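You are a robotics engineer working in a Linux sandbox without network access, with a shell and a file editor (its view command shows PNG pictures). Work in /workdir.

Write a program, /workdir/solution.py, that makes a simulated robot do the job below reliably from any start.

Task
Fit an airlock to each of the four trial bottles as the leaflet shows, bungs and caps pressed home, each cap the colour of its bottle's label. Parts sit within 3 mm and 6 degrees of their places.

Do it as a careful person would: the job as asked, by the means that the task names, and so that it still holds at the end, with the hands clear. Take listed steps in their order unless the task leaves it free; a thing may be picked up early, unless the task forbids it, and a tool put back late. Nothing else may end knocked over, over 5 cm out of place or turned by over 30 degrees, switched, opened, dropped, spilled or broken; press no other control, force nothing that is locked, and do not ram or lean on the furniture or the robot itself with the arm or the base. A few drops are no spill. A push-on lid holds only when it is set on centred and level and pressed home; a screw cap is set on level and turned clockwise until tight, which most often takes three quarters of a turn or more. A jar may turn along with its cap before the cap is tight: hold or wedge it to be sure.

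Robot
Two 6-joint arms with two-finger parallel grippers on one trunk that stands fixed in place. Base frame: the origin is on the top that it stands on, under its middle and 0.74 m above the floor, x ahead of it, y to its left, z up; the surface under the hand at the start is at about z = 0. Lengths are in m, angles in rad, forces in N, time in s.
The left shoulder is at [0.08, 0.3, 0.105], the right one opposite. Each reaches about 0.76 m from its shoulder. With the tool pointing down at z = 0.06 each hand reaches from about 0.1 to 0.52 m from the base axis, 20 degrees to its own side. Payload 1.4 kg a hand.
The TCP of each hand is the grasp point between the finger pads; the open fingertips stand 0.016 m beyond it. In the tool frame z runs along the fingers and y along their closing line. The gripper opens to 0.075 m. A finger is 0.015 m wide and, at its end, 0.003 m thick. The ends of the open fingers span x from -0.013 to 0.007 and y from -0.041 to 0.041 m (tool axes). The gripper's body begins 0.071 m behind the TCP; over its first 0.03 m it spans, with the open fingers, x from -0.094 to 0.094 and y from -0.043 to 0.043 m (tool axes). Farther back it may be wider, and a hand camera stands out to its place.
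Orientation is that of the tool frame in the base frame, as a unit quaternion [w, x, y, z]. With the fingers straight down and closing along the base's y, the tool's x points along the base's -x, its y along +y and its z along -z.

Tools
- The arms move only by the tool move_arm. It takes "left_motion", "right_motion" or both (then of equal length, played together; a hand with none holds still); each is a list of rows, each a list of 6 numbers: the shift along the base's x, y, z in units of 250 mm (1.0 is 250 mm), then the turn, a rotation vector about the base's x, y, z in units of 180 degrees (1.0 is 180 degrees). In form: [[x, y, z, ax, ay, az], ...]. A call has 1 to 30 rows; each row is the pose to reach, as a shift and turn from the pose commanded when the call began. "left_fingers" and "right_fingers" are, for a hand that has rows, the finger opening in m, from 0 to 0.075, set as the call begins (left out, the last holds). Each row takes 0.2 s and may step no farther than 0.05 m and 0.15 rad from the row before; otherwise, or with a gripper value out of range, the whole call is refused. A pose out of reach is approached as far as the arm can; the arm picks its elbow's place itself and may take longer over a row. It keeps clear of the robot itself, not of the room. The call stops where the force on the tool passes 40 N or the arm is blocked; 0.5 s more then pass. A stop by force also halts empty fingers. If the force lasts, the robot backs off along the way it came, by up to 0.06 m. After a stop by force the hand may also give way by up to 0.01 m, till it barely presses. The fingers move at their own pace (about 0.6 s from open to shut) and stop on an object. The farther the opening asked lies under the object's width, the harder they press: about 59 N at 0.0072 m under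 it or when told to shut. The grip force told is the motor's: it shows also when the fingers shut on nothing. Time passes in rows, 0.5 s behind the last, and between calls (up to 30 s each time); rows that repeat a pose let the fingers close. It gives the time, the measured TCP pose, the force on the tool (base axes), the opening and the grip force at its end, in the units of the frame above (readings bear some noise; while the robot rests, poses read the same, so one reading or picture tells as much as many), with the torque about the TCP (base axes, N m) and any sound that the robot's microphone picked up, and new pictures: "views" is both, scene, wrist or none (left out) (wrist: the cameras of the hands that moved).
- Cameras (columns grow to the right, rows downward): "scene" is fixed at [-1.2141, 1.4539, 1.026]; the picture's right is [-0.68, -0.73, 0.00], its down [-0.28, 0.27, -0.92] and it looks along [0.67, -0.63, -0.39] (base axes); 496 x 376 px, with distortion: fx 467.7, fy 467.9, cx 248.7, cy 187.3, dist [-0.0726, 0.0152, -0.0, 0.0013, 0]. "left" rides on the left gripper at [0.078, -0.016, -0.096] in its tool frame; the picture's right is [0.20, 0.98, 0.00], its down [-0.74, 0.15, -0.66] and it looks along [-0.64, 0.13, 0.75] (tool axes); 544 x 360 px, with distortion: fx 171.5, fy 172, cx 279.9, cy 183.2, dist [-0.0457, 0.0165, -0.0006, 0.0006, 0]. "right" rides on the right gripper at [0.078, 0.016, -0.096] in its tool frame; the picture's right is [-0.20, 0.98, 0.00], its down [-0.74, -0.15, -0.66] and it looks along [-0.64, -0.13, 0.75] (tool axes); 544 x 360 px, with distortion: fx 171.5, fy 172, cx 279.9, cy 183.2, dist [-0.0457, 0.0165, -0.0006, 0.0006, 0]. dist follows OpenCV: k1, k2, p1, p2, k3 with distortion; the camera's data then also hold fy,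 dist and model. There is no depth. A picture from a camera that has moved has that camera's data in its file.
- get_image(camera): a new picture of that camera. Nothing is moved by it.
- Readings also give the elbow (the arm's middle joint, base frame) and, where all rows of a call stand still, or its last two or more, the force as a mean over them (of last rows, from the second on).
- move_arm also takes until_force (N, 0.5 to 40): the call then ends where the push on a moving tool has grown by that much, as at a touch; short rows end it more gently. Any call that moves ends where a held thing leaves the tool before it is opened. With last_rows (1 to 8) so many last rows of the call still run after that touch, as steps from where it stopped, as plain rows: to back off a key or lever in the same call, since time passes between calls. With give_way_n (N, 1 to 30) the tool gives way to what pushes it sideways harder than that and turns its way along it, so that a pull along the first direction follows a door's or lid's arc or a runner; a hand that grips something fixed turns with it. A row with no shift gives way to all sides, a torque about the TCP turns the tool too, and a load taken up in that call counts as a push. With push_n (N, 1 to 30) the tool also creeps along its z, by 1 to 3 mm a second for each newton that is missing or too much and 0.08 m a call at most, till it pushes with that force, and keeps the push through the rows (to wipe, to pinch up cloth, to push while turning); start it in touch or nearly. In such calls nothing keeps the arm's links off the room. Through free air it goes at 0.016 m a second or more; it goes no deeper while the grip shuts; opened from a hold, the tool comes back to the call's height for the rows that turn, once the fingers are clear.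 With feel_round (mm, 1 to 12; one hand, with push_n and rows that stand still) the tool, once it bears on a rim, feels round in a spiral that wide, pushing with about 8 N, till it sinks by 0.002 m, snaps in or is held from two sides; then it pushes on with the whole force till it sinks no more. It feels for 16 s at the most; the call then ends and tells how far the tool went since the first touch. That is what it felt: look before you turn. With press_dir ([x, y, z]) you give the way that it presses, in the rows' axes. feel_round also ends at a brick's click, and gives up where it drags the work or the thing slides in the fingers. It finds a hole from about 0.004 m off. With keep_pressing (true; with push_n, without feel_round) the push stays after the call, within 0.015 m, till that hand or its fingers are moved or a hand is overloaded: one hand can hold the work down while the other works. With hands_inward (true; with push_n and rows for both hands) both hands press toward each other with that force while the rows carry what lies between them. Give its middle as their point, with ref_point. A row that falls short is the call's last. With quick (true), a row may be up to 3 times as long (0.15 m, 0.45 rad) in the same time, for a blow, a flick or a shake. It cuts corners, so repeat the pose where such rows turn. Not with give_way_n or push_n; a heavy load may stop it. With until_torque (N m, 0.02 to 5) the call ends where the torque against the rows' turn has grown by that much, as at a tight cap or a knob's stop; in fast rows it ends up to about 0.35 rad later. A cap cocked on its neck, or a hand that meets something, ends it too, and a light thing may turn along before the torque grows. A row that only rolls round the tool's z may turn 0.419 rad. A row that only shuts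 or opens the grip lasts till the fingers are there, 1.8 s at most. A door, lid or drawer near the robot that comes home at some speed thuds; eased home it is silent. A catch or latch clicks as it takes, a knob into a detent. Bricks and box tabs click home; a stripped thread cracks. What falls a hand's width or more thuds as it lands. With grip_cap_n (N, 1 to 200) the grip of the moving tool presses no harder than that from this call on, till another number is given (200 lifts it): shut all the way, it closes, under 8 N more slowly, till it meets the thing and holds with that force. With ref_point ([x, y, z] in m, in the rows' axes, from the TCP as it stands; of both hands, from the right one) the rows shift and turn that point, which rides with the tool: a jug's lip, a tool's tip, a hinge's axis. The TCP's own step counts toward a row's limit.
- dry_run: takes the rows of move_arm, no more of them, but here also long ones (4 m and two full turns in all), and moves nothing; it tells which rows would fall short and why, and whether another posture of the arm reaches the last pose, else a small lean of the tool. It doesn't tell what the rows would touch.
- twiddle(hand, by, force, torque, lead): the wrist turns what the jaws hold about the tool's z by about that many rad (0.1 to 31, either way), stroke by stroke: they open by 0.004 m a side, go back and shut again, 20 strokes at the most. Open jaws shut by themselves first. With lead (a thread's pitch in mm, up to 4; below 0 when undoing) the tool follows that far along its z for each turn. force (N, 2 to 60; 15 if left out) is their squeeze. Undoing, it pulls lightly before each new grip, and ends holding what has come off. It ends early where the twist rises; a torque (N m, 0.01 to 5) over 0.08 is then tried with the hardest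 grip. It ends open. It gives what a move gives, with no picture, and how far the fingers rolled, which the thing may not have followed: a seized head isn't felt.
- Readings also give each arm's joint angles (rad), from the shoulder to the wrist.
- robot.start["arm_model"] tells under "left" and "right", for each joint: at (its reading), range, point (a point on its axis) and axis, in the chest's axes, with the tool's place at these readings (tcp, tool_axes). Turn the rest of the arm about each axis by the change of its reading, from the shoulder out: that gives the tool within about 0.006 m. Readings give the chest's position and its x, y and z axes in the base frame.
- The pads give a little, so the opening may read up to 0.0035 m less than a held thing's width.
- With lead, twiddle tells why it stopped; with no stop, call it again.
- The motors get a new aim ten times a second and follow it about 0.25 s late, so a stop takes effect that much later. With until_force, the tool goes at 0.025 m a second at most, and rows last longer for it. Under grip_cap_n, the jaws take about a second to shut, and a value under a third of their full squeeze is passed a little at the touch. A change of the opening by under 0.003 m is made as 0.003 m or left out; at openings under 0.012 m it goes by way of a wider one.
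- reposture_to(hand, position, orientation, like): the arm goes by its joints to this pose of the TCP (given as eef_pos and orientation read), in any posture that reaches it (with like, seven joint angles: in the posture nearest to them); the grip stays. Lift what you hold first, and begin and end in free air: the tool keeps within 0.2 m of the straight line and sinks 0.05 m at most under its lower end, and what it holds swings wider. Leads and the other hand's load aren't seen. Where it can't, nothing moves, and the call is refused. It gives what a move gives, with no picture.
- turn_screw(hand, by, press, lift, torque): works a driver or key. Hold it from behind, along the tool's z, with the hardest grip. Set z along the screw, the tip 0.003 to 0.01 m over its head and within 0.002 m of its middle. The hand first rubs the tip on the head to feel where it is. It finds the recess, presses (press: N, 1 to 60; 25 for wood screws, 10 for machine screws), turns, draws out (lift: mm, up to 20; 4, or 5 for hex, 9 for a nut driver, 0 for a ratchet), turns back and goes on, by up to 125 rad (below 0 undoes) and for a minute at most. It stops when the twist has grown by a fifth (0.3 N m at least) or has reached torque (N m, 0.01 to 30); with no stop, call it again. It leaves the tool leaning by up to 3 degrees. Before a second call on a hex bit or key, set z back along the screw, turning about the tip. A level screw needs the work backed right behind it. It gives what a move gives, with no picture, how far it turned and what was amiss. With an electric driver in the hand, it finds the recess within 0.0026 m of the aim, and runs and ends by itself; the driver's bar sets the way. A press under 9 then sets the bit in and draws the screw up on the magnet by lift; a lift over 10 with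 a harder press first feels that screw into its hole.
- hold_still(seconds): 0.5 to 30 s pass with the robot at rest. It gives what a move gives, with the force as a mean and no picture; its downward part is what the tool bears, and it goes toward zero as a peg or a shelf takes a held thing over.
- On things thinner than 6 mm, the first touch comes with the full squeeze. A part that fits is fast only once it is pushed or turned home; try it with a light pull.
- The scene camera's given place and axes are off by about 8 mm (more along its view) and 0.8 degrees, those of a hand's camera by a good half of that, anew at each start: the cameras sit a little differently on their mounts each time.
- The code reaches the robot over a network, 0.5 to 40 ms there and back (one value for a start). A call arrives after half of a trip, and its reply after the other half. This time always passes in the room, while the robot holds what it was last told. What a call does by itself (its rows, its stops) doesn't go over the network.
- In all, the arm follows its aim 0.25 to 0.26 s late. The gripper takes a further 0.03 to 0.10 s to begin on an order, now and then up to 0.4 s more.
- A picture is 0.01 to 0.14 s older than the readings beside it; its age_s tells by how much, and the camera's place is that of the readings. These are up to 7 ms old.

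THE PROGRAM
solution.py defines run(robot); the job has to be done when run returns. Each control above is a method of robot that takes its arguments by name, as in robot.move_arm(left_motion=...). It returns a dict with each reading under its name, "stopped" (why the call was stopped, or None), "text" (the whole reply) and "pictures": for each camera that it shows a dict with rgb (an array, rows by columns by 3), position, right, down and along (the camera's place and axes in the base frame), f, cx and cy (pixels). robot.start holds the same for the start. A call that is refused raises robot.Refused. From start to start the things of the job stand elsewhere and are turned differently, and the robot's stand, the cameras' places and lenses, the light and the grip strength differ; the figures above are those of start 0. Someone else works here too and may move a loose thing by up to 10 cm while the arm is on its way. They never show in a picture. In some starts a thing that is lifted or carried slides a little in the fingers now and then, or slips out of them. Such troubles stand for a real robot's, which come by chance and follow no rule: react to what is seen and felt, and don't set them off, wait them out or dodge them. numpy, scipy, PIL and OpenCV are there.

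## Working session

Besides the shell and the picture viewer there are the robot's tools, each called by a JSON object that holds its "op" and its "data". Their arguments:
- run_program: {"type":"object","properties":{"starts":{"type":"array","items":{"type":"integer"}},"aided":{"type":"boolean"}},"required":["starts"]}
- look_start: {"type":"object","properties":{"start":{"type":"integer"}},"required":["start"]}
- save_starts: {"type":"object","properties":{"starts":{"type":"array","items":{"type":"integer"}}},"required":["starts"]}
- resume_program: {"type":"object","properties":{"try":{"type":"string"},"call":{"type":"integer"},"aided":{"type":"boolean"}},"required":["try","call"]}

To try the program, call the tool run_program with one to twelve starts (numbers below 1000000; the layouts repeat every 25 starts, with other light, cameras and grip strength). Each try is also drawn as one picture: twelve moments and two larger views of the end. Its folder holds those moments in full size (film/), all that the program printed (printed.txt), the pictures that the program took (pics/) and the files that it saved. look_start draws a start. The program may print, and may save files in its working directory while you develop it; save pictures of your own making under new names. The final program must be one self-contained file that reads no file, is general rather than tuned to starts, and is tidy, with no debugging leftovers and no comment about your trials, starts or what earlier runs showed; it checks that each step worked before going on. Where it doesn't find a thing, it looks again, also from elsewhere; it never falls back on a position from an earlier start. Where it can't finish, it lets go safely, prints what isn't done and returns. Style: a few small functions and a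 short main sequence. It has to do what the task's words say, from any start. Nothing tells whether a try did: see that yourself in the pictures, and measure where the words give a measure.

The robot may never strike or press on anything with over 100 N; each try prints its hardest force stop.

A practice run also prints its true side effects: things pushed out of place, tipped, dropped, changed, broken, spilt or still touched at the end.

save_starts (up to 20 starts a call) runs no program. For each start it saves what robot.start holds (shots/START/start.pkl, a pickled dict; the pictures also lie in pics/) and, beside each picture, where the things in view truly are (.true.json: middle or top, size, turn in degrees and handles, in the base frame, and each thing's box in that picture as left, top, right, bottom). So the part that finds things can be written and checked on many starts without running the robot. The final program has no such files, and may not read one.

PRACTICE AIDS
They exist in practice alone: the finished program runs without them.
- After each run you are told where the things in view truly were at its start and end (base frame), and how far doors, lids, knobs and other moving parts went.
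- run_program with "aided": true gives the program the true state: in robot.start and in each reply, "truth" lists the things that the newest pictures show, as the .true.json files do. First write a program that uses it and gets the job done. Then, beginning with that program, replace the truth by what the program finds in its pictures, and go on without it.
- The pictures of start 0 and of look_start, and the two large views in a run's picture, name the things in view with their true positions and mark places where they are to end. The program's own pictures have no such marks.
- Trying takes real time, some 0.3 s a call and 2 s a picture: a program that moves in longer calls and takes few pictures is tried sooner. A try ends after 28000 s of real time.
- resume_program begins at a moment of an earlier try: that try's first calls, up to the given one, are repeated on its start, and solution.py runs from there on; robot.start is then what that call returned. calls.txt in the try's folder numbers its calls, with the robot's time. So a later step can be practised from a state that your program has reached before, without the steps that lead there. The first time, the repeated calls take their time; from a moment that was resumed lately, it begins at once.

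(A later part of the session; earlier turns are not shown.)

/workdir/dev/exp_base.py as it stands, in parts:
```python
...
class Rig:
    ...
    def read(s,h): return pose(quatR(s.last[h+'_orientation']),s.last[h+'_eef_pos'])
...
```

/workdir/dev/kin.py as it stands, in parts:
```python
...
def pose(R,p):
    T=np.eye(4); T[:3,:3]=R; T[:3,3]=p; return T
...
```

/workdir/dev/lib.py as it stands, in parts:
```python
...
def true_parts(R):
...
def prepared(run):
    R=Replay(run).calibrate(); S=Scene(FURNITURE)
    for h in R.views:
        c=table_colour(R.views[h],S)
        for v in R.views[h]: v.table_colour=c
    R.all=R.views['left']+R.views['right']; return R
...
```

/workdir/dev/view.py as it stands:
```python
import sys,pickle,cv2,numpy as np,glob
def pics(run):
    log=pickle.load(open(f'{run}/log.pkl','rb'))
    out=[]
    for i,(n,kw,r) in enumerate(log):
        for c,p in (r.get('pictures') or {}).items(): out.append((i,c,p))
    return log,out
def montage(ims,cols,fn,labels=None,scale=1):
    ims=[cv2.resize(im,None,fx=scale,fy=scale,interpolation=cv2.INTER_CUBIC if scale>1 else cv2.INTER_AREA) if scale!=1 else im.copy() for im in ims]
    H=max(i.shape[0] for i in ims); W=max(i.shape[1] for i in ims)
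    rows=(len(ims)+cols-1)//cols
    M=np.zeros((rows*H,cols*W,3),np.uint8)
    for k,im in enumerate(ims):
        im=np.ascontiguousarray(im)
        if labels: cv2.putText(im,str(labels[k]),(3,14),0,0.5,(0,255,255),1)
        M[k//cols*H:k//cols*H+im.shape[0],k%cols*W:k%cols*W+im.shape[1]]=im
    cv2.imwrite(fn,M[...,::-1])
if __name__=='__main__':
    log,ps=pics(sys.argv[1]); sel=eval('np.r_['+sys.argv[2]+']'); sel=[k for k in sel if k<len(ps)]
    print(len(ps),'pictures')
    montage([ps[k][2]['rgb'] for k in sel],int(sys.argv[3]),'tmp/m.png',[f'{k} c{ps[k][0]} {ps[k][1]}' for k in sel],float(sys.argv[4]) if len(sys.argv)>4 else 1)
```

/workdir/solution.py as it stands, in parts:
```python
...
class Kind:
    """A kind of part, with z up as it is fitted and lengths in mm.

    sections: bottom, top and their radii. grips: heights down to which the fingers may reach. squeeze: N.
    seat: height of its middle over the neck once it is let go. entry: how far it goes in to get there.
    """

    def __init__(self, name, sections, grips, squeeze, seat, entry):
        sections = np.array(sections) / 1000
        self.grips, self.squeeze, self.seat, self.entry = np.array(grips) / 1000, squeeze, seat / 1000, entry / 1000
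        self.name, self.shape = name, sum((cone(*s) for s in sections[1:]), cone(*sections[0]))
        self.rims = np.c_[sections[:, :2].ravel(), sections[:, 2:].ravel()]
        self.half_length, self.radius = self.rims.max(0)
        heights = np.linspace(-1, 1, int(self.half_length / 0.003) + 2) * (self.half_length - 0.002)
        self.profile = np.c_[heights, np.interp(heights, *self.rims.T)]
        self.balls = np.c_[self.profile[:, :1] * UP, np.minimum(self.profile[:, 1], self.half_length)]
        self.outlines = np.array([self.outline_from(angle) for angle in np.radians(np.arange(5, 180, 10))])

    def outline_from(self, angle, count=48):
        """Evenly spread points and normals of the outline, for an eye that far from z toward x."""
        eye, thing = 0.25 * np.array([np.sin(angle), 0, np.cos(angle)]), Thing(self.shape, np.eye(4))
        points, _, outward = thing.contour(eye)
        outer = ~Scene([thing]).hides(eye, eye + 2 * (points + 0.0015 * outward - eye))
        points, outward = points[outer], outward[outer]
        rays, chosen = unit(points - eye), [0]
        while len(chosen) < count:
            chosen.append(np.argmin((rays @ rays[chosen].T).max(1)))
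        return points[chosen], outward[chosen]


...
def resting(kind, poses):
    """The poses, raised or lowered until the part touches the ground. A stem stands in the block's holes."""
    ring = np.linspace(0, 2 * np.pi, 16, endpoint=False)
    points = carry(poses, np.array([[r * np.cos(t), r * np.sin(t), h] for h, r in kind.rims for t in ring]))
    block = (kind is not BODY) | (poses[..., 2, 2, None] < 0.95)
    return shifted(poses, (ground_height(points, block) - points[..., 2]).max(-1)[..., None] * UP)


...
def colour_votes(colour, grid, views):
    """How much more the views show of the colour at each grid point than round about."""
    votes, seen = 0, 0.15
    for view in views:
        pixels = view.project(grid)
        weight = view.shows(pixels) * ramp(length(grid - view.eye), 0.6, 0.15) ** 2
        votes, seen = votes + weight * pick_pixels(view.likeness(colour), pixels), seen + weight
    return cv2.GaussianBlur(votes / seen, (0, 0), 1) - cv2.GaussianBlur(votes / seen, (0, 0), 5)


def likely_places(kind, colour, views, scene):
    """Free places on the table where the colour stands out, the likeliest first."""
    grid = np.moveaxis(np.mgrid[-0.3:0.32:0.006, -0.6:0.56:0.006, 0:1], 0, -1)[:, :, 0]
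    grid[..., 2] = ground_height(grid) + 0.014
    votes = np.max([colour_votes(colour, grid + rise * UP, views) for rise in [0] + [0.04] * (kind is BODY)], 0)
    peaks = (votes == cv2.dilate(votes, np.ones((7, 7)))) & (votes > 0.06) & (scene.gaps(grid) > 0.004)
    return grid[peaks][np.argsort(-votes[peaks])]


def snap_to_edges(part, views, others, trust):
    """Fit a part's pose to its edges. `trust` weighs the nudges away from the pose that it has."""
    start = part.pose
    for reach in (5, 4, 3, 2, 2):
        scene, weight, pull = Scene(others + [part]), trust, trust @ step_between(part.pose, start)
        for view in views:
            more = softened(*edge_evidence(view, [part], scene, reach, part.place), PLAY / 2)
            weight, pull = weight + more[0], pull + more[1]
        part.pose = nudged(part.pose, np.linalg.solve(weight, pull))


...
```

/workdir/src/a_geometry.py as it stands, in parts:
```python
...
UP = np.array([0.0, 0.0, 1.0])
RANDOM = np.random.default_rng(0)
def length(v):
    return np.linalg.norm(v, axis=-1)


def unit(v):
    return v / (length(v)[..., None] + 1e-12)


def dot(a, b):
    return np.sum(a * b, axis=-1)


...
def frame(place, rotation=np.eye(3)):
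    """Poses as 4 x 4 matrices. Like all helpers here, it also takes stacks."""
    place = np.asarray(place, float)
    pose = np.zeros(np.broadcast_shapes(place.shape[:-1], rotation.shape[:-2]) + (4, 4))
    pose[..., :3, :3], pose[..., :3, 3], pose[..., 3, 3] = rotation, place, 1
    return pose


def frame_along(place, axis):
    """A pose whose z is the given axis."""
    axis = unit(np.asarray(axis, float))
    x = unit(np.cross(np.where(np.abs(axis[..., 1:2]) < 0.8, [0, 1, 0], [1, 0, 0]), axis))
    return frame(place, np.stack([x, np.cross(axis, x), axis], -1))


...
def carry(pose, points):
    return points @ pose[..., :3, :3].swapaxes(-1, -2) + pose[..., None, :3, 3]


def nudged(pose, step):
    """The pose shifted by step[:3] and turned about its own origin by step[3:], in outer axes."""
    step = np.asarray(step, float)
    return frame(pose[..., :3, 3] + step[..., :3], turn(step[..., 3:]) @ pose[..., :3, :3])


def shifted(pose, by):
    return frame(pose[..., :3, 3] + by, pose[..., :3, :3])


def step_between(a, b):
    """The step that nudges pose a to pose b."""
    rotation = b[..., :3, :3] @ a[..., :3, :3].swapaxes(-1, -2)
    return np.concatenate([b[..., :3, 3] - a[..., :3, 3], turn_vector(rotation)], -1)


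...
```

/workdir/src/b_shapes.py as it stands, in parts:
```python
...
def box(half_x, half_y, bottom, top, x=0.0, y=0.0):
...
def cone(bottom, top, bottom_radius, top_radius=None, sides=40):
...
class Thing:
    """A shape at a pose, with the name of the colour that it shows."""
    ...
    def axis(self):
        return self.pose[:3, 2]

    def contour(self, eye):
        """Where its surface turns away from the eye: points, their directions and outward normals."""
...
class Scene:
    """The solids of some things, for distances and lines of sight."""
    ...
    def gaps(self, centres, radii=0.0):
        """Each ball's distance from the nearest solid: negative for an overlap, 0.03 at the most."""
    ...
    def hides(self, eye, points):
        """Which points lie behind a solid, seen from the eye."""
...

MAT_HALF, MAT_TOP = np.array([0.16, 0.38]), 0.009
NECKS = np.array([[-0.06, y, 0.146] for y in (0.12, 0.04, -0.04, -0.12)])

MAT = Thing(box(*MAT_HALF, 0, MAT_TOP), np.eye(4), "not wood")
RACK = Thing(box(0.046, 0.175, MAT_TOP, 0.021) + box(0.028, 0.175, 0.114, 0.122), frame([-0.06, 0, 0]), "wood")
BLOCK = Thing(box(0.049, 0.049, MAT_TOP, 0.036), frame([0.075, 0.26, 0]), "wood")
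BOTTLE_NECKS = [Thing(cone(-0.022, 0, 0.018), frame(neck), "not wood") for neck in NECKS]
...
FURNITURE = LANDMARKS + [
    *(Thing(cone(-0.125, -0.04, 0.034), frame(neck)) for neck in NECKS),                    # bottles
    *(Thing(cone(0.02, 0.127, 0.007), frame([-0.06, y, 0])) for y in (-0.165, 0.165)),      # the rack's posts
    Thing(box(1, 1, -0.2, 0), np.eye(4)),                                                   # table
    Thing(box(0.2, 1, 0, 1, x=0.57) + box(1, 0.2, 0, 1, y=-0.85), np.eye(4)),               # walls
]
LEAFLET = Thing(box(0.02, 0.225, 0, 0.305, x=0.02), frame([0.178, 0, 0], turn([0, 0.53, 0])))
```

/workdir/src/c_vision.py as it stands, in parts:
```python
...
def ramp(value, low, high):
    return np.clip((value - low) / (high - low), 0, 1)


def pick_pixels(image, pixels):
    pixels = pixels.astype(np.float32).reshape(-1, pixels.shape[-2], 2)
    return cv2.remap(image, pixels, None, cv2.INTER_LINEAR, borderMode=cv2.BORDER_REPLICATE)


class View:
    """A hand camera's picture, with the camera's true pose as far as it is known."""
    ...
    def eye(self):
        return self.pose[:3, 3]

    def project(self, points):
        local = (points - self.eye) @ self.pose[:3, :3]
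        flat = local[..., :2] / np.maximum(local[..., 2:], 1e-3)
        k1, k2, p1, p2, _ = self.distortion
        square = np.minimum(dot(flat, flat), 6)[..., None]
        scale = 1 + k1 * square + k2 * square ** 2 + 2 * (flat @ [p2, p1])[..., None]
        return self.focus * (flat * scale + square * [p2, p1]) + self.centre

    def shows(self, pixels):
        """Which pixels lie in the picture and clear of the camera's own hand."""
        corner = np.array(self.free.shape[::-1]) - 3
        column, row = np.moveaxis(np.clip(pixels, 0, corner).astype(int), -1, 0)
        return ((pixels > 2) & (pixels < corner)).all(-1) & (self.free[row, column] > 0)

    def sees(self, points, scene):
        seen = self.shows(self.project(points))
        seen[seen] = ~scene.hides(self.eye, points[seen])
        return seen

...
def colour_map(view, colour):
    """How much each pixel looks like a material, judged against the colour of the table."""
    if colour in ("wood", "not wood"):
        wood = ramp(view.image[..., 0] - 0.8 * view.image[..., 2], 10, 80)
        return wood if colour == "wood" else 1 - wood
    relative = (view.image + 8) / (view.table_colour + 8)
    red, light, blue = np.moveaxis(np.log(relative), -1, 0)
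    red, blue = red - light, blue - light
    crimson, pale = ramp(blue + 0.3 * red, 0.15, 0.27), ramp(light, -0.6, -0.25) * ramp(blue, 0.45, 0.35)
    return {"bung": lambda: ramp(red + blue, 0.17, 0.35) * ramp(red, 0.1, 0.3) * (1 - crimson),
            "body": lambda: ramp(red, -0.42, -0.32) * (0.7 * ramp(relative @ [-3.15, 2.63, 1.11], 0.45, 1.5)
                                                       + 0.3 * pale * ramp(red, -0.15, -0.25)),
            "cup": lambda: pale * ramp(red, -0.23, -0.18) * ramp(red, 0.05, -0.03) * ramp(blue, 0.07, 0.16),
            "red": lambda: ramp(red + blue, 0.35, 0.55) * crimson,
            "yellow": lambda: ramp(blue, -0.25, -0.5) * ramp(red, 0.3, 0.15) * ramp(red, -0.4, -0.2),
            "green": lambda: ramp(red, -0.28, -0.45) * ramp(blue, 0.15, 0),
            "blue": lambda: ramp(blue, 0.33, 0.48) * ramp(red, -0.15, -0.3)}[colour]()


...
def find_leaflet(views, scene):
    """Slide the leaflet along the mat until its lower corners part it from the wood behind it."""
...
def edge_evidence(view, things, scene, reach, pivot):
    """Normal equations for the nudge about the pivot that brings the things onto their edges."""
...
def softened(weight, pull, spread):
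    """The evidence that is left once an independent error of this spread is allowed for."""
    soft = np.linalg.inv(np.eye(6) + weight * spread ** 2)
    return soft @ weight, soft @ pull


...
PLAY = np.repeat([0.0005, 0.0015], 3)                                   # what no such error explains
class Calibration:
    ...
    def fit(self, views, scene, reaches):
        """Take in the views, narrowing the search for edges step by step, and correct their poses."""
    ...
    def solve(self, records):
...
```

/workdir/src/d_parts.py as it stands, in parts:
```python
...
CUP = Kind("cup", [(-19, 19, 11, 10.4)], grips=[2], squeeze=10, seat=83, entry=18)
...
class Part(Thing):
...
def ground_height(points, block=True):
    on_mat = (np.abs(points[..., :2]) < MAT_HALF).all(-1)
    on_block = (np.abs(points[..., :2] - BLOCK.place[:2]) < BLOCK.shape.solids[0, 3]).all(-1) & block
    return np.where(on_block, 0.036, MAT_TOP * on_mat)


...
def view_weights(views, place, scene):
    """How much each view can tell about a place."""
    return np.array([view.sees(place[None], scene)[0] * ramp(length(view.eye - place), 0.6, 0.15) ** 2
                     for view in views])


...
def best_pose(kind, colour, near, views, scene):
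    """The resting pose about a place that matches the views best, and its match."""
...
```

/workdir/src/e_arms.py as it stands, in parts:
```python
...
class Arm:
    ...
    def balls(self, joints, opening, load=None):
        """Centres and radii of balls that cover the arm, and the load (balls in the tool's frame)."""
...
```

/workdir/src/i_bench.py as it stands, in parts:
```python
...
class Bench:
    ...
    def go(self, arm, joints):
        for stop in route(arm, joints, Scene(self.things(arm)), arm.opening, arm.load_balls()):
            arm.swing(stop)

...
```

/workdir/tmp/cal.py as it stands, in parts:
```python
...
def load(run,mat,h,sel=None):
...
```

{"op": "resume_program", "data": {"try": "runs/014_start100", "call": 159, "aided": true}}

```text
start 100: the program ran to its end; ended at 397 s after 117 calls; force stops 0; side effects: none; picture: runs/018_start100/film.png
truly, at the start (base frame, m): airlock body middle [0.222, 0.349, 0.026], turned 114.0 degrees; inner cup middle [0.2, -0.14, 0.028], turned -4.0 degrees; airlock body middle [0.388, 0.338, 0.026], turned 116.0 degrees; inner cup middle [0.216, -0.195, 0.028], turned 38.0 degrees; airlock body middle [0.491, 0.381, 0.026], turned -9.0 degrees; inner cup middle [0.372, -0.251, 0.028], turned -95.0 degrees; airlock body middle [0.525, 0.288, 0.046], turned -82.0 degrees; inner cup middle [0.273, -0.201, 0.028], turned 163.0 degrees; bored bung middle [0.17, 0.3, 0.016], turned -94.0 degrees; red airlock cap middle [0.484, -0.393, 0.013], turned -30.0 degrees; bored bung middle [0.261, 0.232, 0.025], turned 80.0 degrees; yellow airlock cap middle [0.277, -0.386, 0.015], turned 110.0 degrees; bored bung middle [0.325, 0.375, 0.025], turned 72.0 degrees; green airlock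 cap middle [0.278, -0.292, 0.017], turned -125.0 degrees; bored bung middle [0.349, 0.279, 0.025], turned 17.0 degrees; blue airlock cap middle [0.369, -0.335, 0.017], turned -32.0 degrees
truly, at the end (base frame, m): airlock body middle [0.221, 0.351, 0.026], turned 114.0 degrees; inner cup middle [0.2, -0.14, 0.028], turned -4.0 degrees; airlock body middle [0.387, 0.34, 0.026], turned 116.0 degrees; inner cup middle [0.216, -0.195, 0.028], turned 38.0 degrees; airlock body middle [0.487, 0.382, 0.025], turned -9.0 degrees; inner cup middle [0.298, -0.122, 0.197], turned -53.0 degrees; airlock body middle [0.295, -0.12, 0.181], turned -77.0 degrees; inner cup middle [0.273, -0.201, 0.028], turned 163.0 degrees; bored bung middle [0.17, 0.3, 0.016], turned -94.0 degrees; red airlock cap middle [0.484, -0.393, 0.013], turned -30.0 degrees; bored bung middle [0.295, -0.12, 0.146], turned 80.0 degrees; yellow airlock cap middle [0.277, -0.387, 0.014], turned 110.0 degrees; bored bung middle [0.325, 0.375, 0.025], turned 72.0 degrees; green airlock cap middle [0.295, -0.12, 0.224], turned -82.0 degrees; bored bung middle [0.349, 0.279, 0.025], turned 17.0 degrees; blue airlock cap middle [0.369, -0.335, 0.017], turned -32.0 degrees
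[('right', np.float64(1.0), np.float64(1.0))]
pitch 40.0 [-2.1  1.7  9.5]
  before err [-0.   0.  -0.5] tilt 0.0/0 true [ -77. -292.   17.]
  after  err [-0.  -0.5 -0.5] tilt 0.0/0 true [ -77. -292.   17.]
at part    c165 part [ -79.3 -290.4   25.9] tilt  F [0.2 0.3 0.8] w 52.8 g 0
closed     c166 part [ -77.4 -292.4   16. ] tilt [-0.1  0.1] F [-0.7 -0.1  0.8] w 40.0 g 17
lifted     c167 part [ -78.7 -293.1   53. ] tilt [0.3 0.2] F [-0.4  0.1 -0.7] w 40.0 g 16
  grip change [-1.1 -0.2 -0.4  0.1  1.4 -0.1] err [0.5 0.4 0.9] tilt 1.6/0 true [ -79. -294.   53.]
above      c170 part [ -59.8 -120.7  250.6] tilt [-0.4 -0.2] F [-0.7 -0.4 -1.2] w 40.0 g 16
  grip change [-0.8 -0.4 -0.1  0.3  0.2 -0.2] err [0.7 0.7 0.3] tilt 0.2/2 true [ -60. -122.  251.]
settled    c177 part [ -59.7 -120.9  238.4] tilt [-0.1 -0. ] F [-0.2  0.9  0.4] w 40.0 g 16
  grip change [-0.  -0.1  0.4  0.1  0.2 -0.1] err [ 1.6 -0.1  0.2] tilt 0.2/2 true [ -61. -121.  238.]
settled    c179 part [ -60.1 -120.   240.3] tilt [ 0.1 -0. ] F [0.2 0.2 0.2] w 40.0 g 16
cp 179
[0, 1]  0.4>0.7:226/4 1.7>1.2:226/4 -1.7>0.2:225/6 2.9>2.6:235/8 -3.4>-0.1:234/6 3.9>3.5:235/4 -4.6>-2.5:234/6 
err [1.4 0.3 0.1] tilt 1.1/3 true [ -58. -123.  235.]
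[1, 0]  0.2>2.2:225/2 1.4>3.4:225/2 -1.2>2.0:225/3 2.6>4.0:225/5 -3.3>0.5:226/0 4.6>7.5:234/5 -4.0>2.2:234/5 
err [ 1.4  0.4 -0.2] tilt 0.5/3 true [ -59. -119.  235.]
  grip change [-1.   0.   0.   0.2  3.9 -0.2] err [2.2 0.4 0.5] tilt 4.3/3 true [ -59. -119.  235.]
down       c264 part [ -59.7 -119.6  235.4] tilt [-0.1 -0. ] F [0.7 1.2 0.8] w 40.0 g 17
down       c265 part [ -57.9 -118.6  235.1] tilt [-0.8 -0.4] F [0.5 0.6 1.9] w 40.0 g 17
down       c266 part [ -58.5 -120.   230. ] tilt [-0.9 -0.5] F [ 0.9 -0.5  0.3] w 40.0 g 17
down       c267 part [ -58.2 -119.4  226.3] tilt [-0.8 -0.4] F [-0.1  0.5  3.4] w 40.0 g 17
down       c268 part [ -58.2 -119.2  226.3] tilt [-1.4 -1.1] F [-0.2  0.3  3.8] w 40.0 g 17
down       c269 part [ -57.4 -119.4  225.7] tilt [-1.9 -1.3] F [-1.1 -0.3  5.5] w 40.0 g 16
err [2.6 0.6 0.7] tilt 2.3/4 true [ -60. -120.  225.]
push 8     c271 part [ -58.6 -119.7  224.1] tilt [-1.5 -1.2] F [0.4 0.3 9.7] w 40.0 g 17
push 13 snap c272 part [ -60.4 -121.1  221.8] tilt [-0.8 -0.6] F [-0.1 -0.2 14.5] w 40.0 g 17
relaxed    c273 part [ -58.5 -120.2  224.8] tilt [-1.6 -1. ] F [-1.2 -0.7 -0.5] w 40.0 g 17
released err [ 0.  0. -2.] tilt 0.0/0 true [ -60. -120.  224.]
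cp 276
```

```bash
cd /workdir
cat > tmp/odd.py <<'E'
import json,glob,pickle,numpy as np
for lay in range(25):
    T={}
    for f in glob.glob(f'shots/{lay}/pics/*.true.json'):
        j=json.load(open(f)); j=j if isinstance(j,list) else j.get('things',j)
        for t in j: T[t['name']+str(t['centre'])]=t
    s=''
    for t in T.values():
        k=t['name'].split()[-1]
        if k in('bung','body','cup','cap') and not(t['tilt']<3 or 87<t['tilt']<93 or (k=='bung' and 72<t['tilt']<76) or (k=='cap' and t['tilt']<25)): s+=f" {k} {t['centre']} {t['tilt']};"
    if s: print(lay,s)
E
python3 tmp/odd.py
```

```text
4  body [0.418, 0.334, 0.025] 101;
5  body [0.36, 0.207, 0.037] 56;
9  bung [0.373, 0.487, 0.016] 180;
24  body [0.523, 0.228, 0.027] 58;
```

```bash
cd /workdir && cat > tmp/near.py <<'E'
import sys; sys.path.insert(0,'dev')
from lib import *
ims=[]
for a in sys.argv[1:]:
    run,p=a.split(':'); p=np.array(eval(p))/1000; R=prepared(glob.glob('runs/'+run)[0]); w=view_weights(R.all,p,Scene(FURNITURE))
    for i in np.argsort(-w)[:4]:
        v=R.all[i]; u=v.project(p); ims.append(cv2.getRectSubPix(v.image,(130,110),tuple(map(float,u))).clip(0,255).astype(np.uint8))
montage(ims,4,'tmp/m.png',scale=2.5)
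E
python3 tmp/near.py '007_start105:[55,207,37]' '008_start104:[125,344,26]' '008_start104:[180,-261,10]' '008_start108:[-155,-133,28]' '008_start108:[209,367,17]'; python3 -c "
import sys; sys.path.insert(0,'dev')
from lib import *
for r in('007_start105','008_start104'): print([p for p in true_parts(prepared('runs/'+r)) if p[0]=='body'])"
```

```text
[('body', 'body', array([-0.11,  0.37,  0.03]), 90, -70.0), ('body', 'body', array([-0.02,  0.37,  0.03]), 90, -100.0), ('body', 'body', array([0.11, 0.22, 0.06]), 0, -90.0), ('body', 'body', array([0.01, 0.26, 0.04]), 56, -25.0)]
[('body', 'body', array([0.12, 0.34, 0.03]), 91, 65.0), ('body', 'body', array([-0.02,  0.23,  0.03]), 90, 2.0), ('body', 'body', array([0.06, 0.38, 0.03]), 101, -14.0), ('body', 'body', array([-0.1 ,  0.27,  0.03]), 90, -47.0)]
```

View /workdir/tmp/m.png

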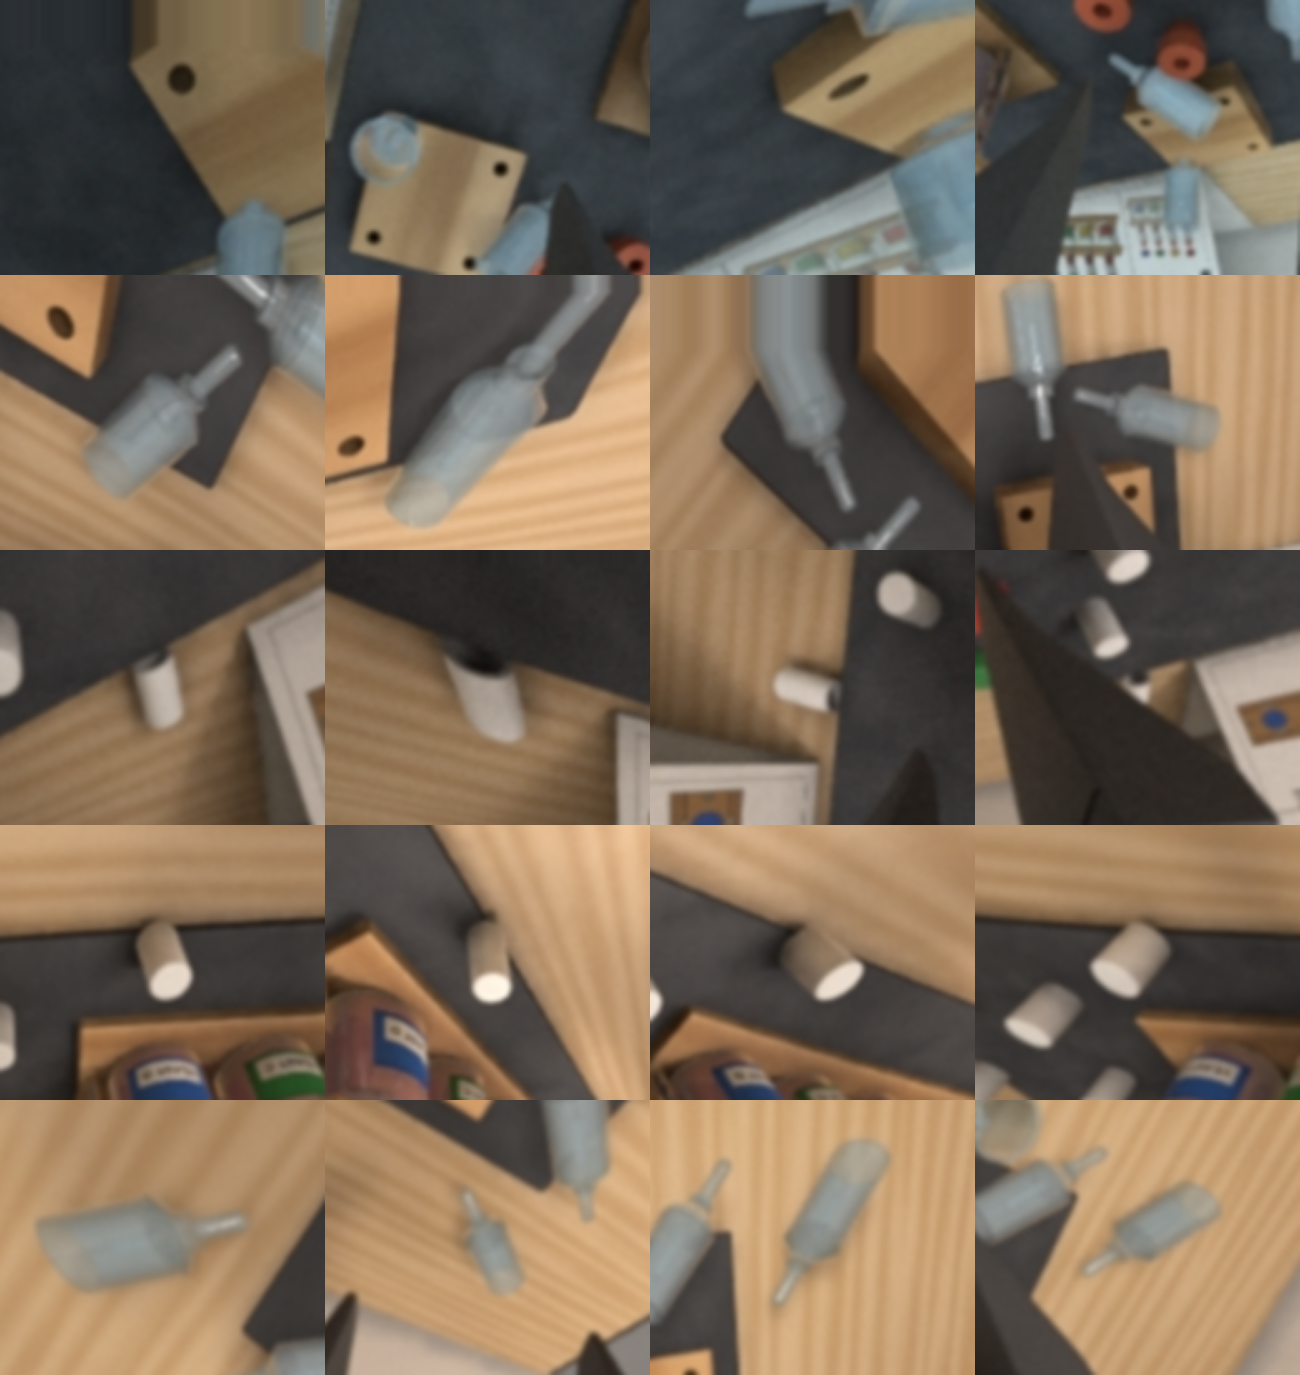

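```bash
cd /workdir && mkdir -p cache && df -h . | tail -1 && cat >> dev/lib.py <<'E'
def cached(run):
    "views (calibrated), truth list, models of a survey run"
    fn='cache/'+os.path.basename(run)+'.pkl'
    if not os.path.exists(fn):
        R=prepared(run); V=[{**v.__dict__,'image':v.image.astype(np.float16),'maps':{}} for v in R.all]
        pickle.dump((V,true_parts(R),{h:a.model.__dict__ for h,a in R.arms.items()},{k:R.start[k] for k in R.start if k!='truth'}),open(fn,'wb'))
    V,P,M,start=pickle.load(open(fn,'rb')); views=[]
    for d in V: v=View.__new__(View); v.__dict__=d; v.image=v.image.astype(np.float32); views.append(v)
    return views,P,M,start
def surveys(pat='*'):
    return sorted(r for p in pat.split(',') for r in glob.glob('runs/00[78]_start'+p)+glob.glob('surveys/*_start'+p))
E
cat > tmp/col2.py <<'E'
import sys; sys.path.insert(0,'dev')
from lib import *
from multiprocessing import Pool
def one(run):
    views,P,M,_=cached(run); S=Scene(FURNITURE); out={}; parts=[]
    for k,c,c0,tilt,yaw in P:
        if k in('cup','body'):
            kind=globals()[k.upper()]; pose,sc=best_pose(kind,c,c0,views,S)
            if length(pose[:3,3]-c0)<.004: parts.append(Part(kind,pose,c))
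    def add(name,v,pts):
        if len(pts):
            rel=np.log((pick_pixels(v.image,v.project(pts))[0]+8)/(v.table_colour+8)); out.setdefault(name,[]).append(np.c_[rel[:,0]-rel[:,1],rel[:,1],rel[:,2]-rel[:,1]])
    for v in views:
        for p in parts:
            if length(v.eye-p.place)>.3: continue
            h=RANDOM.uniform(*((-.014,.014) if p.kind is CUP else (-.002,.04)),40); pts=carry(p.pose,np.c_[RANDOM.uniform(-.5,.5,(40,2))*p.kind.radius,h]); pts=pts[v.sees(pts,S)]
            g=v.eye+(pts-v.eye)*((v.eye[2]-.009)/(v.eye[2]-pts[:,2]))[:,None]; gh=ground_height(g)
            if p.kind is CUP: add('cup',v,pts)
            else: add('body/mat',v,pts[gh==MAT_TOP]); add('body/wood',v,pts[gh!=MAT_TOP])
        g=np.c_[RANDOM.uniform(-.25,.3,300),RANDOM.uniform(-.55,.52,300),np.zeros(300)]; g[:,2]=ground_height(g)+.002; g=g[v.sees(g,Scene(FURNITURE+parts+[LEAFLET]))&(length(g-v.eye)<.35)]
        add('mat',v,g[(np.abs(g[:,:2])<MAT_HALF-.01).all(1)&(g[:,2]<.02)]); add('table',v,g[(np.abs(g[:,:2])>MAT_HALF+.02).any(1)]); add('block',v,g[g[:,2]>.02])
    return {k:np.vstack(x) for k,x in out.items()}
if __name__=='__main__':
    R=Pool(2).map(one,surveys()); pickle.dump(R,open('tmp/col2.pkl','wb'))
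    for k in('cup','body/mat','body/wood','mat','table','block'):
        X=np.vstack([r[k] for r in R if k in r]); q=[3,10,50,90,97]
        print(f'{k:10s}','red',np.percentile(X[:,0],q),'light',np.percentile(X[:,1],q),'blue',np.percentile(X[:,2],q),'b-r',np.percentile(X[:,2]-X[:,0],q))
    for run,r in zip(surveys(),R): print(run[-3:],*[f"{k[-4:]} {np.median(r[k],0)}" for k in('cup','body/mat','body/wood','mat') if k in r])
E
python3 tmp/col2.py
```

```text
/dev/vda        252G  2.6G   79G   4% /
cup        red [-0.16 -0.15 -0.13 -0.1  -0.07] light [-0.33 -0.21  0.23  0.41  0.46] blue [0.13 0.17 0.22 0.24 0.24] b-r [0.2  0.27 0.35 0.39 0.4 ]
body/mat   red [-0.26 -0.24 -0.22 -0.19 -0.15] light [-0.26 -0.12  0.02  0.17  0.27] blue [0.19 0.23 0.25 0.27 0.28] b-r [0.34 0.42 0.47 0.51 0.53]
body/wood  red [-0.24 -0.23 -0.2  -0.13 -0.1 ] light [-0.37 -0.25 -0.04  0.13  0.19] blue [0.08 0.15 0.22 0.25 0.26] b-r [0.18 0.28 0.42 0.48 0.5 ]
mat        red [-0.19 -0.17 -0.15 -0.08  0.4 ] light [-1.23 -1.08 -0.8  -0.58 -0.42] blue [-0.08  0.19  0.25  0.28  0.29] b-r [-0.51  0.29  0.39  0.45  0.46]
table      red [-0.02 -0.01  0.02  0.04  0.06] light [-0.33 -0.19 -0.01  0.15  0.21] blue [-0.07 -0.05 -0.02  0.02  0.04] b-r [-0.12 -0.09 -0.03  0.03  0.06]
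block      red [0.04 0.07 0.11 0.15 0.17] light [-0.72 -0.41 -0.16 -0.    0.05] blue [-0.21 -0.17 -0.12 -0.06  0.03] b-r [-0.37 -0.32 -0.23 -0.15 -0.02]
100 cup [-0.13  0.18  0.21] /mat [-0.22  0.13  0.25] wood [-0.2   0.07  0.22] mat [-0.14 -0.82  0.24]
101 cup [-0.14  0.12  0.22] /mat [-0.21 -0.01  0.23] wood [-0.17 -0.17  0.17] mat [-0.14 -0.78  0.23]
103 cup [-0.14  0.28  0.22] /mat [-0.24  0.04  0.25] wood [-0.22 -0.06  0.22] mat [-0.15 -0.81  0.24]
105 cup [-0.14  0.24  0.22] /mat [-0.23  0.03  0.25] wood [-0.19 -0.13  0.22] mat [-0.15 -0.82  0.25]
102 cup [-0.14  0.3   0.23] /mat [-0.2   0.01  0.23] wood [-0.2  -0.05  0.23] mat [-0.13 -0.8   0.26]
104 cup [-0.13  0.25  0.21] /mat [-0.22 -0.04  0.26] wood [-0.22 -0.01  0.25] mat [-0.15 -0.81  0.26]
106 cup [-0.14  0.08  0.23] /mat [-0.22  0.03  0.26] wood [-0.21  0.01  0.23] mat [-0.14 -0.82  0.25]
107 cup [-0.12 -0.04  0.22] /mat [-0.24 -0.02  0.27] wood [-0.23 -0.    0.25] mat [-0.15 -0.79  0.25]
108 cup [-0.13  0.09  0.21] /mat [-0.22 -0.02  0.25] wood [-0.19 -0.11  0.2 ] mat [-0.13 -0.79  0.24]
109 cup [-0.13  0.22  0.21] /mat [-0.22  0.02  0.27] wood [-0.21  0.07  0.25] mat [-0.12 -0.87  0.24]
110 cup [-0.14  0.24  0.22] /mat [-0.24  0.03  0.25] wood [-0.2  -0.11  0.2 ] mat [-0.15 -0.79  0.25]
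111 cup [-0.13  0.26  0.22] /mat [-0.22  0.07  0.23] wood [-0.22  0.09  0.22] mat [-0.15 -0.74  0.26]
112 cup [-0.14  0.34  0.23] /mat [-0.2   0.05  0.24] wood [-0.18 -0.01  0.21] mat [-0.14 -0.8   0.26]
113 cup [-0.13  0.14  0.21] /mat [-0.21  0.    0.25] wood [-0.21  0.05  0.24] mat [-0.13 -0.79  0.24]
114 cup [-0.14  0.28  0.21] /mat [-0.19  0.03  0.24] wood [-0.16 -0.03  0.19] mat [-0.12 -0.83  0.24]
115 cup [-0.13  0.14  0.21] /mat [-0.25  0.    0.26] wood [-0.18 -0.14  0.2 ] mat [-0.15 -0.81  0.25]
```

```bash
cd /workdir && python3 - <<'E'
s=open('/workdir/src/c_vision.py').read()
a=s.index('    crimson, pale ='); b=s.index('            "red": lambda')
s=s[:a]+'''    crimson = ramp(blue + 0.3 * red, 0.15, 0.27)
    pale = ramp(relative @ [-0.69, 0, 1], 0.33, 0.62) * ramp(blue - red, 0.75, 0.6)
    return {"bung": lambda: ramp(red + blue, 0.17, 0.35) * ramp(red, 0.1, 0.3) * (1 - crimson),
            "body": lambda: ramp(red, -0.42, -0.32) * (0.6 * ramp(relative @ [-3.15, 2.63, 1.11], 0.55, 1.5)
                                                       + 0.4 * pale * ramp(red, -0.05, -0.22)),
            "cup": lambda: (0.7 * pale + 0.3 * ramp(light, -0.6, -0.2)) * ramp(red, -0.3, -0.16) * ramp(red, 0.2, 0),
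'''+s[b:]
open('/workdir/src/c_vision.py','w').write(s)
E
cat > src/d_parts.py <<'E'
# ---------------------------------------------------------------------------- the parts


class Kind:
    """A kind of part, with z up as it is fitted and lengths in mm.

    sections: bottom, top and their radii. grips: heights down to which the fingers may reach. squeeze: N.
    seat: height of its middle over the neck once it is let go. entry: how far it goes in to get there.
    """

    def __init__(self, name, sections, grips, squeeze, seat, entry):
        sections = np.array(sections) / 1000
        self.grips, self.squeeze, self.seat, self.entry = np.array(grips) / 1000, squeeze, seat / 1000, entry / 1000
        self.name, self.shape = name, sum((cone(*s) for s in sections[1:]), cone(*sections[0]))
        rims = np.c_[sections[:, :2].ravel(), sections[:, 2:].ravel()]
        self.half_length, self.radius = rims.max(0)
        heights = np.linspace(-1, 1, int(self.half_length / 0.003) + 2) * (self.half_length - 0.002)
        radii = np.interp(heights, *rims.T)
        self.balls, self.weight_height = np.c_[np.outer(heights, UP), radii], heights @ radii / radii.sum()
        self.balls[:, 3] = np.minimum(radii, self.half_length - np.abs(heights) + 0.006)
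        self.skin = np.array([[r * np.cos(t), r * np.sin(t), h] for h, r in [*rims, *zip(heights, radii)][:None]
                              for t in np.linspace(0, 2 * np.pi, 20, endpoint=False)])
        self.outlines = np.array([self.outline_from(angle) for angle in np.radians(np.arange(5, 180, 10))])

    def outline_from(self, angle, count=48):
        """Evenly spread points and normals of the outline, for an eye that far from z toward x."""
        eye, thing = 0.25 * np.array([np.sin(angle), 0, np.cos(angle)]), Thing(self.shape, np.eye(4))
        points, _, outward = thing.contour(eye)
        outer = ~Scene([thing]).hides(eye, eye + 2 * (points + 0.0015 * outward - eye))
        points, outward = points[outer], outward[outer]
        rays, chosen = unit(points - eye), [0]
        while len(chosen) < count:
            chosen.append(np.argmin((rays @ rays[chosen].T).max(1)))
        return points[chosen], outward[chosen]


BUNG = Kind("bung", [(-15.5, 0, 11.2, 14), (0, 15.5, 16.3, 16.3)], grips=[2], squeeze=20, seat=0, entry=15.5)
BODY = Kind("body", [(-46, -20, 4, 4), (-20, -15, 7, 7), (-15, -5, 7, 17), (-5, 46, 17, 17)],
            grips=[2, 18], squeeze=30, seat=35.3, entry=26)
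CUP = Kind("cup", [(-19, 19, 11, 10.4)], grips=[2], squeeze=12, seat=82, entry=18.5)
CAP = Kind("cap", [(-7.5, 7.5, 20.3, 20.3)], grips=[-5], squeeze=20, seat=78, entry=11)
CAP_COLOURS = ("red", "yellow", "green", "blue")
ALL_PARTS = [(BUNG, "bung"), (BODY, "body"), (CUP, "cup")] * 4 + [(CAP, colour) for colour in CAP_COLOURS]


class Part(Thing):
    def __init__(self, kind, pose, colour):
        super().__init__(kind.shape, pose, colour)
        self.kind = kind


def ground_height(points, block=True):
    x, y = points[..., 0], points[..., 1]
    on_mat = (np.abs(x) < MAT_HALF[0]) & (np.abs(y) < MAT_HALF[1])
    on_block = (np.maximum(np.abs(x - BLOCK.place[0]), np.abs(y - BLOCK.place[1])) < BLOCK_HALF) & block
    return np.where(on_block, BLOCK_TOP, MAT_TOP * on_mat)


def resting(kind, poses):
    """The poses, raised or lowered until the part touches the ground. A stem stands in the block's holes."""
    points, block = carry(poses, kind.skin), (kind is not BODY) | (poses[..., 2, 2, None] < 0.95)
    return shifted(poses, (ground_height(points, block) - points[..., 2]).max(-1)[..., None] * UP)


def toppled(kind, poses):
    """The resting poses, tilted until the part's weight sinks no farther."""
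    tilts = np.pad([[0, 0]] + [[np.cos(t), np.sin(t)] for t in np.arange(8) * np.pi / 4], [(0, 0), (3, 1)])
    for angle in [0.05] * 12 + [0.025, 0.012, 0.006]:
        tries = resting(kind, nudged(poses[:, None], angle * tilts))
        heights = tries[..., 2, 3] + kind.weight_height * tries[..., 2, 2] + 0.001 * angle * length(tilts)
        poses = tries[np.arange(len(poses)), heights.argmin(1)]
    return poses


def view_weights(views, place, scene):
    """How much each view can tell about a place; the six best count."""
    weights = np.array([view.sees(place[None], scene)[0] * ramp(length(view.eye - place), 0.6, 0.15) ** 2
                        for view in views])
    return weights * (weights >= np.sort(weights)[-6:][0])


def match(part, poses, views, weights, fringe=0.002):
    """How well the part's colour ends within the fringe of each pose's outline: 1 at best, 0 for nothing."""
    places, axes, score, seen = poses[:, :3, 3], poses[:, :3, 2], np.zeros(len(poses)), 0.15
    for view, weight in zip(views, weights):
        if weight > 0:
            to_eye = unit(view.eye - places)
            side = unit(np.cross(axes, to_eye))
            facing = frame(places, np.stack([np.cross(side, axes), side, axes], -1))
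            outlines = part.kind.outlines[(np.degrees(np.arccos(0.999 * dot(axes, to_eye))) // 10).astype(int)]
            inside, outside = (view.project(carry(facing, outlines[:, 0] + by * outlines[:, 1]))
                               for by in (-fringe, fringe))
            shown, likeness = view.shows(inside) & view.shows(outside), view.likeness(part.colour)
            contrast = pick_pixels(likeness, inside) - pick_pixels(likeness, outside)
            score = score + weight * (np.tanh(2.5 * contrast) * shown).mean(1)
            seen = seen + weight * shown.mean(1)
    return score / seen


def refine(part, poses, views, scene, keep=(12, 8, 5, 4, 3, 2, 1)):
    """Give the part the resting pose, from about these groups of poses, that fits the views best."""
    weights = view_weights(views, part.place, scene)
    for count, fringe in zip(keep, (0.007, 0.005, 0.004, 0.003, 0.002, 0.002, 0.0015)):
        poses = resting(part.kind, poses)
        scores = match(part, poses.reshape(-1, 4, 4), views, weights, fringe).reshape(poses.shape[:2])
        order = np.argsort(-scores.max(1))[:count]
        leaders = toppled(part.kind, poses[order, scores.argmax(1)[order]])
        slides = RANDOM.normal(0, fringe, (len(leaders), 40, 6)) * [0.5, 0.5, 0, 0, 0, 20]
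        poses = nudged(leaders[:, None], slides * (np.arange(40) > 0)[:, None])
    part.pose = poses[0, 0]
    return scores.max()


def rough_poses(kind, near):
    """Groups of poses about a place, one group for each way that a part may lie or stand."""
    axes = [UP, -UP] + [[np.cos(t), np.sin(t), rise] for t in np.arange(16) * np.pi / 8 for rise in (0, 0.6)]
    span = np.linspace(-1, 1, 7) * (0.7 * kind.half_length + 0.005)
    return frame_along(near + np.array([[x, y, 0] for x in span for y in span]), np.array(axes)[:, None])


def colour_votes(colour, grid, views):
    """How much more the views show of the colour at each grid point than round about."""
    votes, seen = 0, 0.15
    for view in views:
        pixels = view.project(grid)
        weight = view.shows(pixels) * ramp(length(grid - view.eye), 0.6, 0.15) ** 2
        votes, seen = votes + weight * pick_pixels(view.likeness(colour), pixels), seen + weight
    return cv2.GaussianBlur(votes / seen, (0, 0), 1) - cv2.GaussianBlur(votes / seen, (0, 0), 5)


def likely_places(kind, colour, views, scene):
    """Free places on the table where the colour stands out, the likeliest first."""
    grid = np.moveaxis(np.mgrid[-0.36:0.35:0.006, -0.63:0.56:0.006, 0:1], 0, -1)[:, :, 0]
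    grid[..., 2] = ground_height(grid) + 0.014
    votes = np.max([colour_votes(colour, grid + rise * UP, views) for rise in [0] + [0.04] * (kind is BODY)], 0)
    peaks = (votes == cv2.dilate(votes, np.ones((7, 7)))) & (votes > 0.06) & (scene.gaps(grid) > 0.004)
    return grid[peaks][np.argsort(-votes[peaks])]


def clashes(part, others):
    return Scene(others).gaps(carry(part.pose, part.kind.balls[1:-1, :3])).min() < 0.002 if others else False


def find_parts(wanted, views, fixtures, known):
    """As many of the wanted parts (kind, colour) as the views show besides the known ones."""
    scene, guesses, found = Scene(fixtures), [], []
    for kind, colour in dict.fromkeys(wanted):
        for place in likely_places(kind, colour, views, Scene(fixtures + known))[:2 * wanted.count((kind, colour)) + 3]:
            part = Part(kind, frame(place), colour)
            guesses.append((refine(part, rough_poses(kind, place), views, scene) * (1.3 if kind is BODY else 1), part))
    obstacles = [thing for thing in fixtures if thing not in (MAT, BLOCK)] + known
    for score, part in sorted(guesses, key=lambda guess: -guess[0]):
        sort = (part.kind, part.colour)
        if score > 0.33 and sum(p.colour == part.colour for p in found) < wanted.count(sort) \
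                and not clashes(part, obstacles + found):
            part.score = score
            found.append(part)
    return found


def snap_to_edges(part, views, others, trust):
    """Fit a part's pose to its edges. `trust` weighs the nudges away from the pose that it has."""
    start = part.pose
    for reach in (5, 4, 3, 2, 2):
        scene, weight, pull = Scene(others + [part]), trust, trust @ step_between(part.pose, start)
        for view in views:
            more = softened(*edge_evidence(view, [part], scene, reach, part.place), PLAY / 2)
            weight, pull = weight + more[0], pull + more[1]
        part.pose = nudged(part.pose, np.linalg.solve(weight, pull))
E
python3 - <<'E'
s=open('/workdir/src/b_shapes.py').read()
s=s.replace('MAT_HALF, MAT_TOP = np.array([0.16, 0.38]), 0.009\n','MAT_HALF, MAT_TOP = np.array([0.16, 0.38]), 0.009\nBLOCK_HALF, BLOCK_TOP = 0.049, 0.036\n').replace('box(0.049, 0.049, MAT_TOP, 0.036)','box(BLOCK_HALF, BLOCK_HALF, MAT_TOP, BLOCK_TOP)')
open('/workdir/src/b_shapes.py','w').write(s)
s=open('/workdir/src/d_parts.py').read().replace('[*rims, *zip(heights, radii)][:None]','[*rims, *zip(heights, radii)]')
open('/workdir/src/d_parts.py','w').write(s)
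E
cat > tmp/det.py <<'E'
import os; os.environ['OMP_NUM_THREADS']=os.environ['OPENBLAS_NUM_THREADS']='1'
import sys; sys.path.insert(0,'dev')
from lib import *
from multiprocessing import Pool
def one(run):
    cv2.setNumThreads(1); views,P,M,_=cached(run); t=time.time(); fx=FURNITURE+[find_leaflet(views,Scene(FURNITURE))]
    F=find_parts(ALL_PARTS,views,fx,[]); s=''; lo={}; used=[]
    pickle.dump([(p.kind.name,p.colour,p.pose) for p in F],open('cache/det'+run[-3:]+'.pkl','wb'))
    for k,c,c0,tilt,yaw in P:
        f=[p for p in F if p.colour==c]; p=min(f,key=lambda p:length(p.place-c0)) if f else None
        if p is None or length(p.place-c0)>.02:
            q=Part(globals()[k.upper()],frame(c0),c); sc=refine(q,rough_poses(q.kind,c0),views,Scene(fx))
            s+=f' MISSED {c} {(c0*1000).round()} t{tilt} (local {sc:.2f} e{length(q.place-c0)*1000:.0f});'; continue
        used.append(p); tl=np.degrees(np.arccos(p.axis[2].clip(-1,1))); e=length(p.place-c0)*1000; lo[k]=min(lo.get(k,9),p.score)
        if e>3.5 or (abs(tl-tilt) if k in('bung','body') or FLIP else min(abs(tl-tilt),abs(180-tl-tilt)))>7: s+=f' {c} {(c0*1000).round()} e{e:.0f} t{tilt}/{tl:.0f};'
    s+=''.join(f' EXTRA {p.colour} {(p.place*1000).round()} {p.score:.2f};' for p in F if p not in used)
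    return f'{run[-3:]} {time.time()-t:.0f}s min '+' '.join(f'{lo.get(k,0):.2f}' for k in('bung','body','cup','cap'))+s
FLIP=len(sys.argv)>2
if __name__=='__main__':
    for s in Pool(2).imap(one,surveys(sys.argv[1])): print(s,flush=True)
E
timeout 570 python3 tmp/det.py '*'
```

```text
100 10s min 0.67 0.68 0.65 0.52
101 9s min 0.71 0.45 0.46 0.57 MISSED body [ 40. 225.  56.] t0 (local 0.25 e61); cup [ -49. -399.   10.] e6 t89/75;
103 9s min 0.79 0.68 0.62 0.71
105 9s min 0.70 0.42 0.66 0.62 MISSED body [  5. 257.  37.] t56 (local 0.31 e8);
102 10s min 0.70 0.45 0.65 0.59 MISSED body [174. 258.  17.] t90 (local 0.32 e2);
104 9s min 0.78 0.60 0.49 0.66
106 9s min 0.73 0.58 0.69 0.64
107 10s min 0.40 0.43 0.45 0.51 MISSED cup [-157. -113.   28.] t0 (local 0.46 e1); body [ 66. 352.  26.] e4 t90/90; bung [-96. 244.  25.] e4 t0/0;
108 10s min 0.72 0.44 0.50 0.60 MISSED cup [-155. -133.   28.] t0 (local 0.54 e1); cup [ -28. -373.   28.] e4 t0/180; body [209. 367.  17.] e5 t90/90; red [  40. -365.   17.] e5 t0/0;
109 9s min 0.74 0.69 0.56 0.58
110 9s min 0.57 0.42 0.60 0.49
111 11s min 0.68 0.54 0.63 0.65 body [155. 480.  17.] e5 t90/90; MISSED body [185. 313.  17.] t90 (local 0.42 e2); MISSED bung [178. 259.  15.] t74 (local 0.69 e1);
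112 9s min 0.62 0.53 0.70 0.68
113 10s min 0.67 0.39 0.55 0.63 MISSED body [-103.  363.   26.] t90 (local 0.40 e2); body [ 92. 470.  17.] e4 t90/90;
114 9s min 0.69 0.56 0.62 0.53 cup [  43. -399.   10.] e5 t89/76;
115 8s min 0.73 0.39 0.52 0.66 body [110. 225.  56.] e5 t0/0; body [221. 332.  17.] e5 t90/90;
```

```bash
cd /workdir && cat > tmp/near.py <<'E'
import sys; sys.path.insert(0,'dev')
from lib import *
ims=[]
for a in sys.argv[1:]:
    run,p,col=a.split(':'); p=np.array(eval(p))/1000; views=cached(surveys(run)[0])[0]; w=view_weights(views,p,Scene(FURNITURE))
    for i in np.argsort(-w)[:3]:
        v=views[i]; u=tuple(map(float,v.project(p))); ims.append(cv2.getRectSubPix(v.image,(130,100),u).clip(0,255).astype(np.uint8))
        ims.append((cv2.getRectSubPix(v.likeness(col),(130,100),u)[...,None]*[255,255,255]).astype(np.uint8))
montage(ims,6,'tmp/m.png',scale=2)
E
python3 tmp/near.py '111:[180,280,15]:body' '102:[174,258,17]:body' '101:[40,225,56]:body' '108:[-155,-133,28]:cup' '113:[-103,363,26]:body' '105:[5,257,37]:body'
```

```text
(no output)
```

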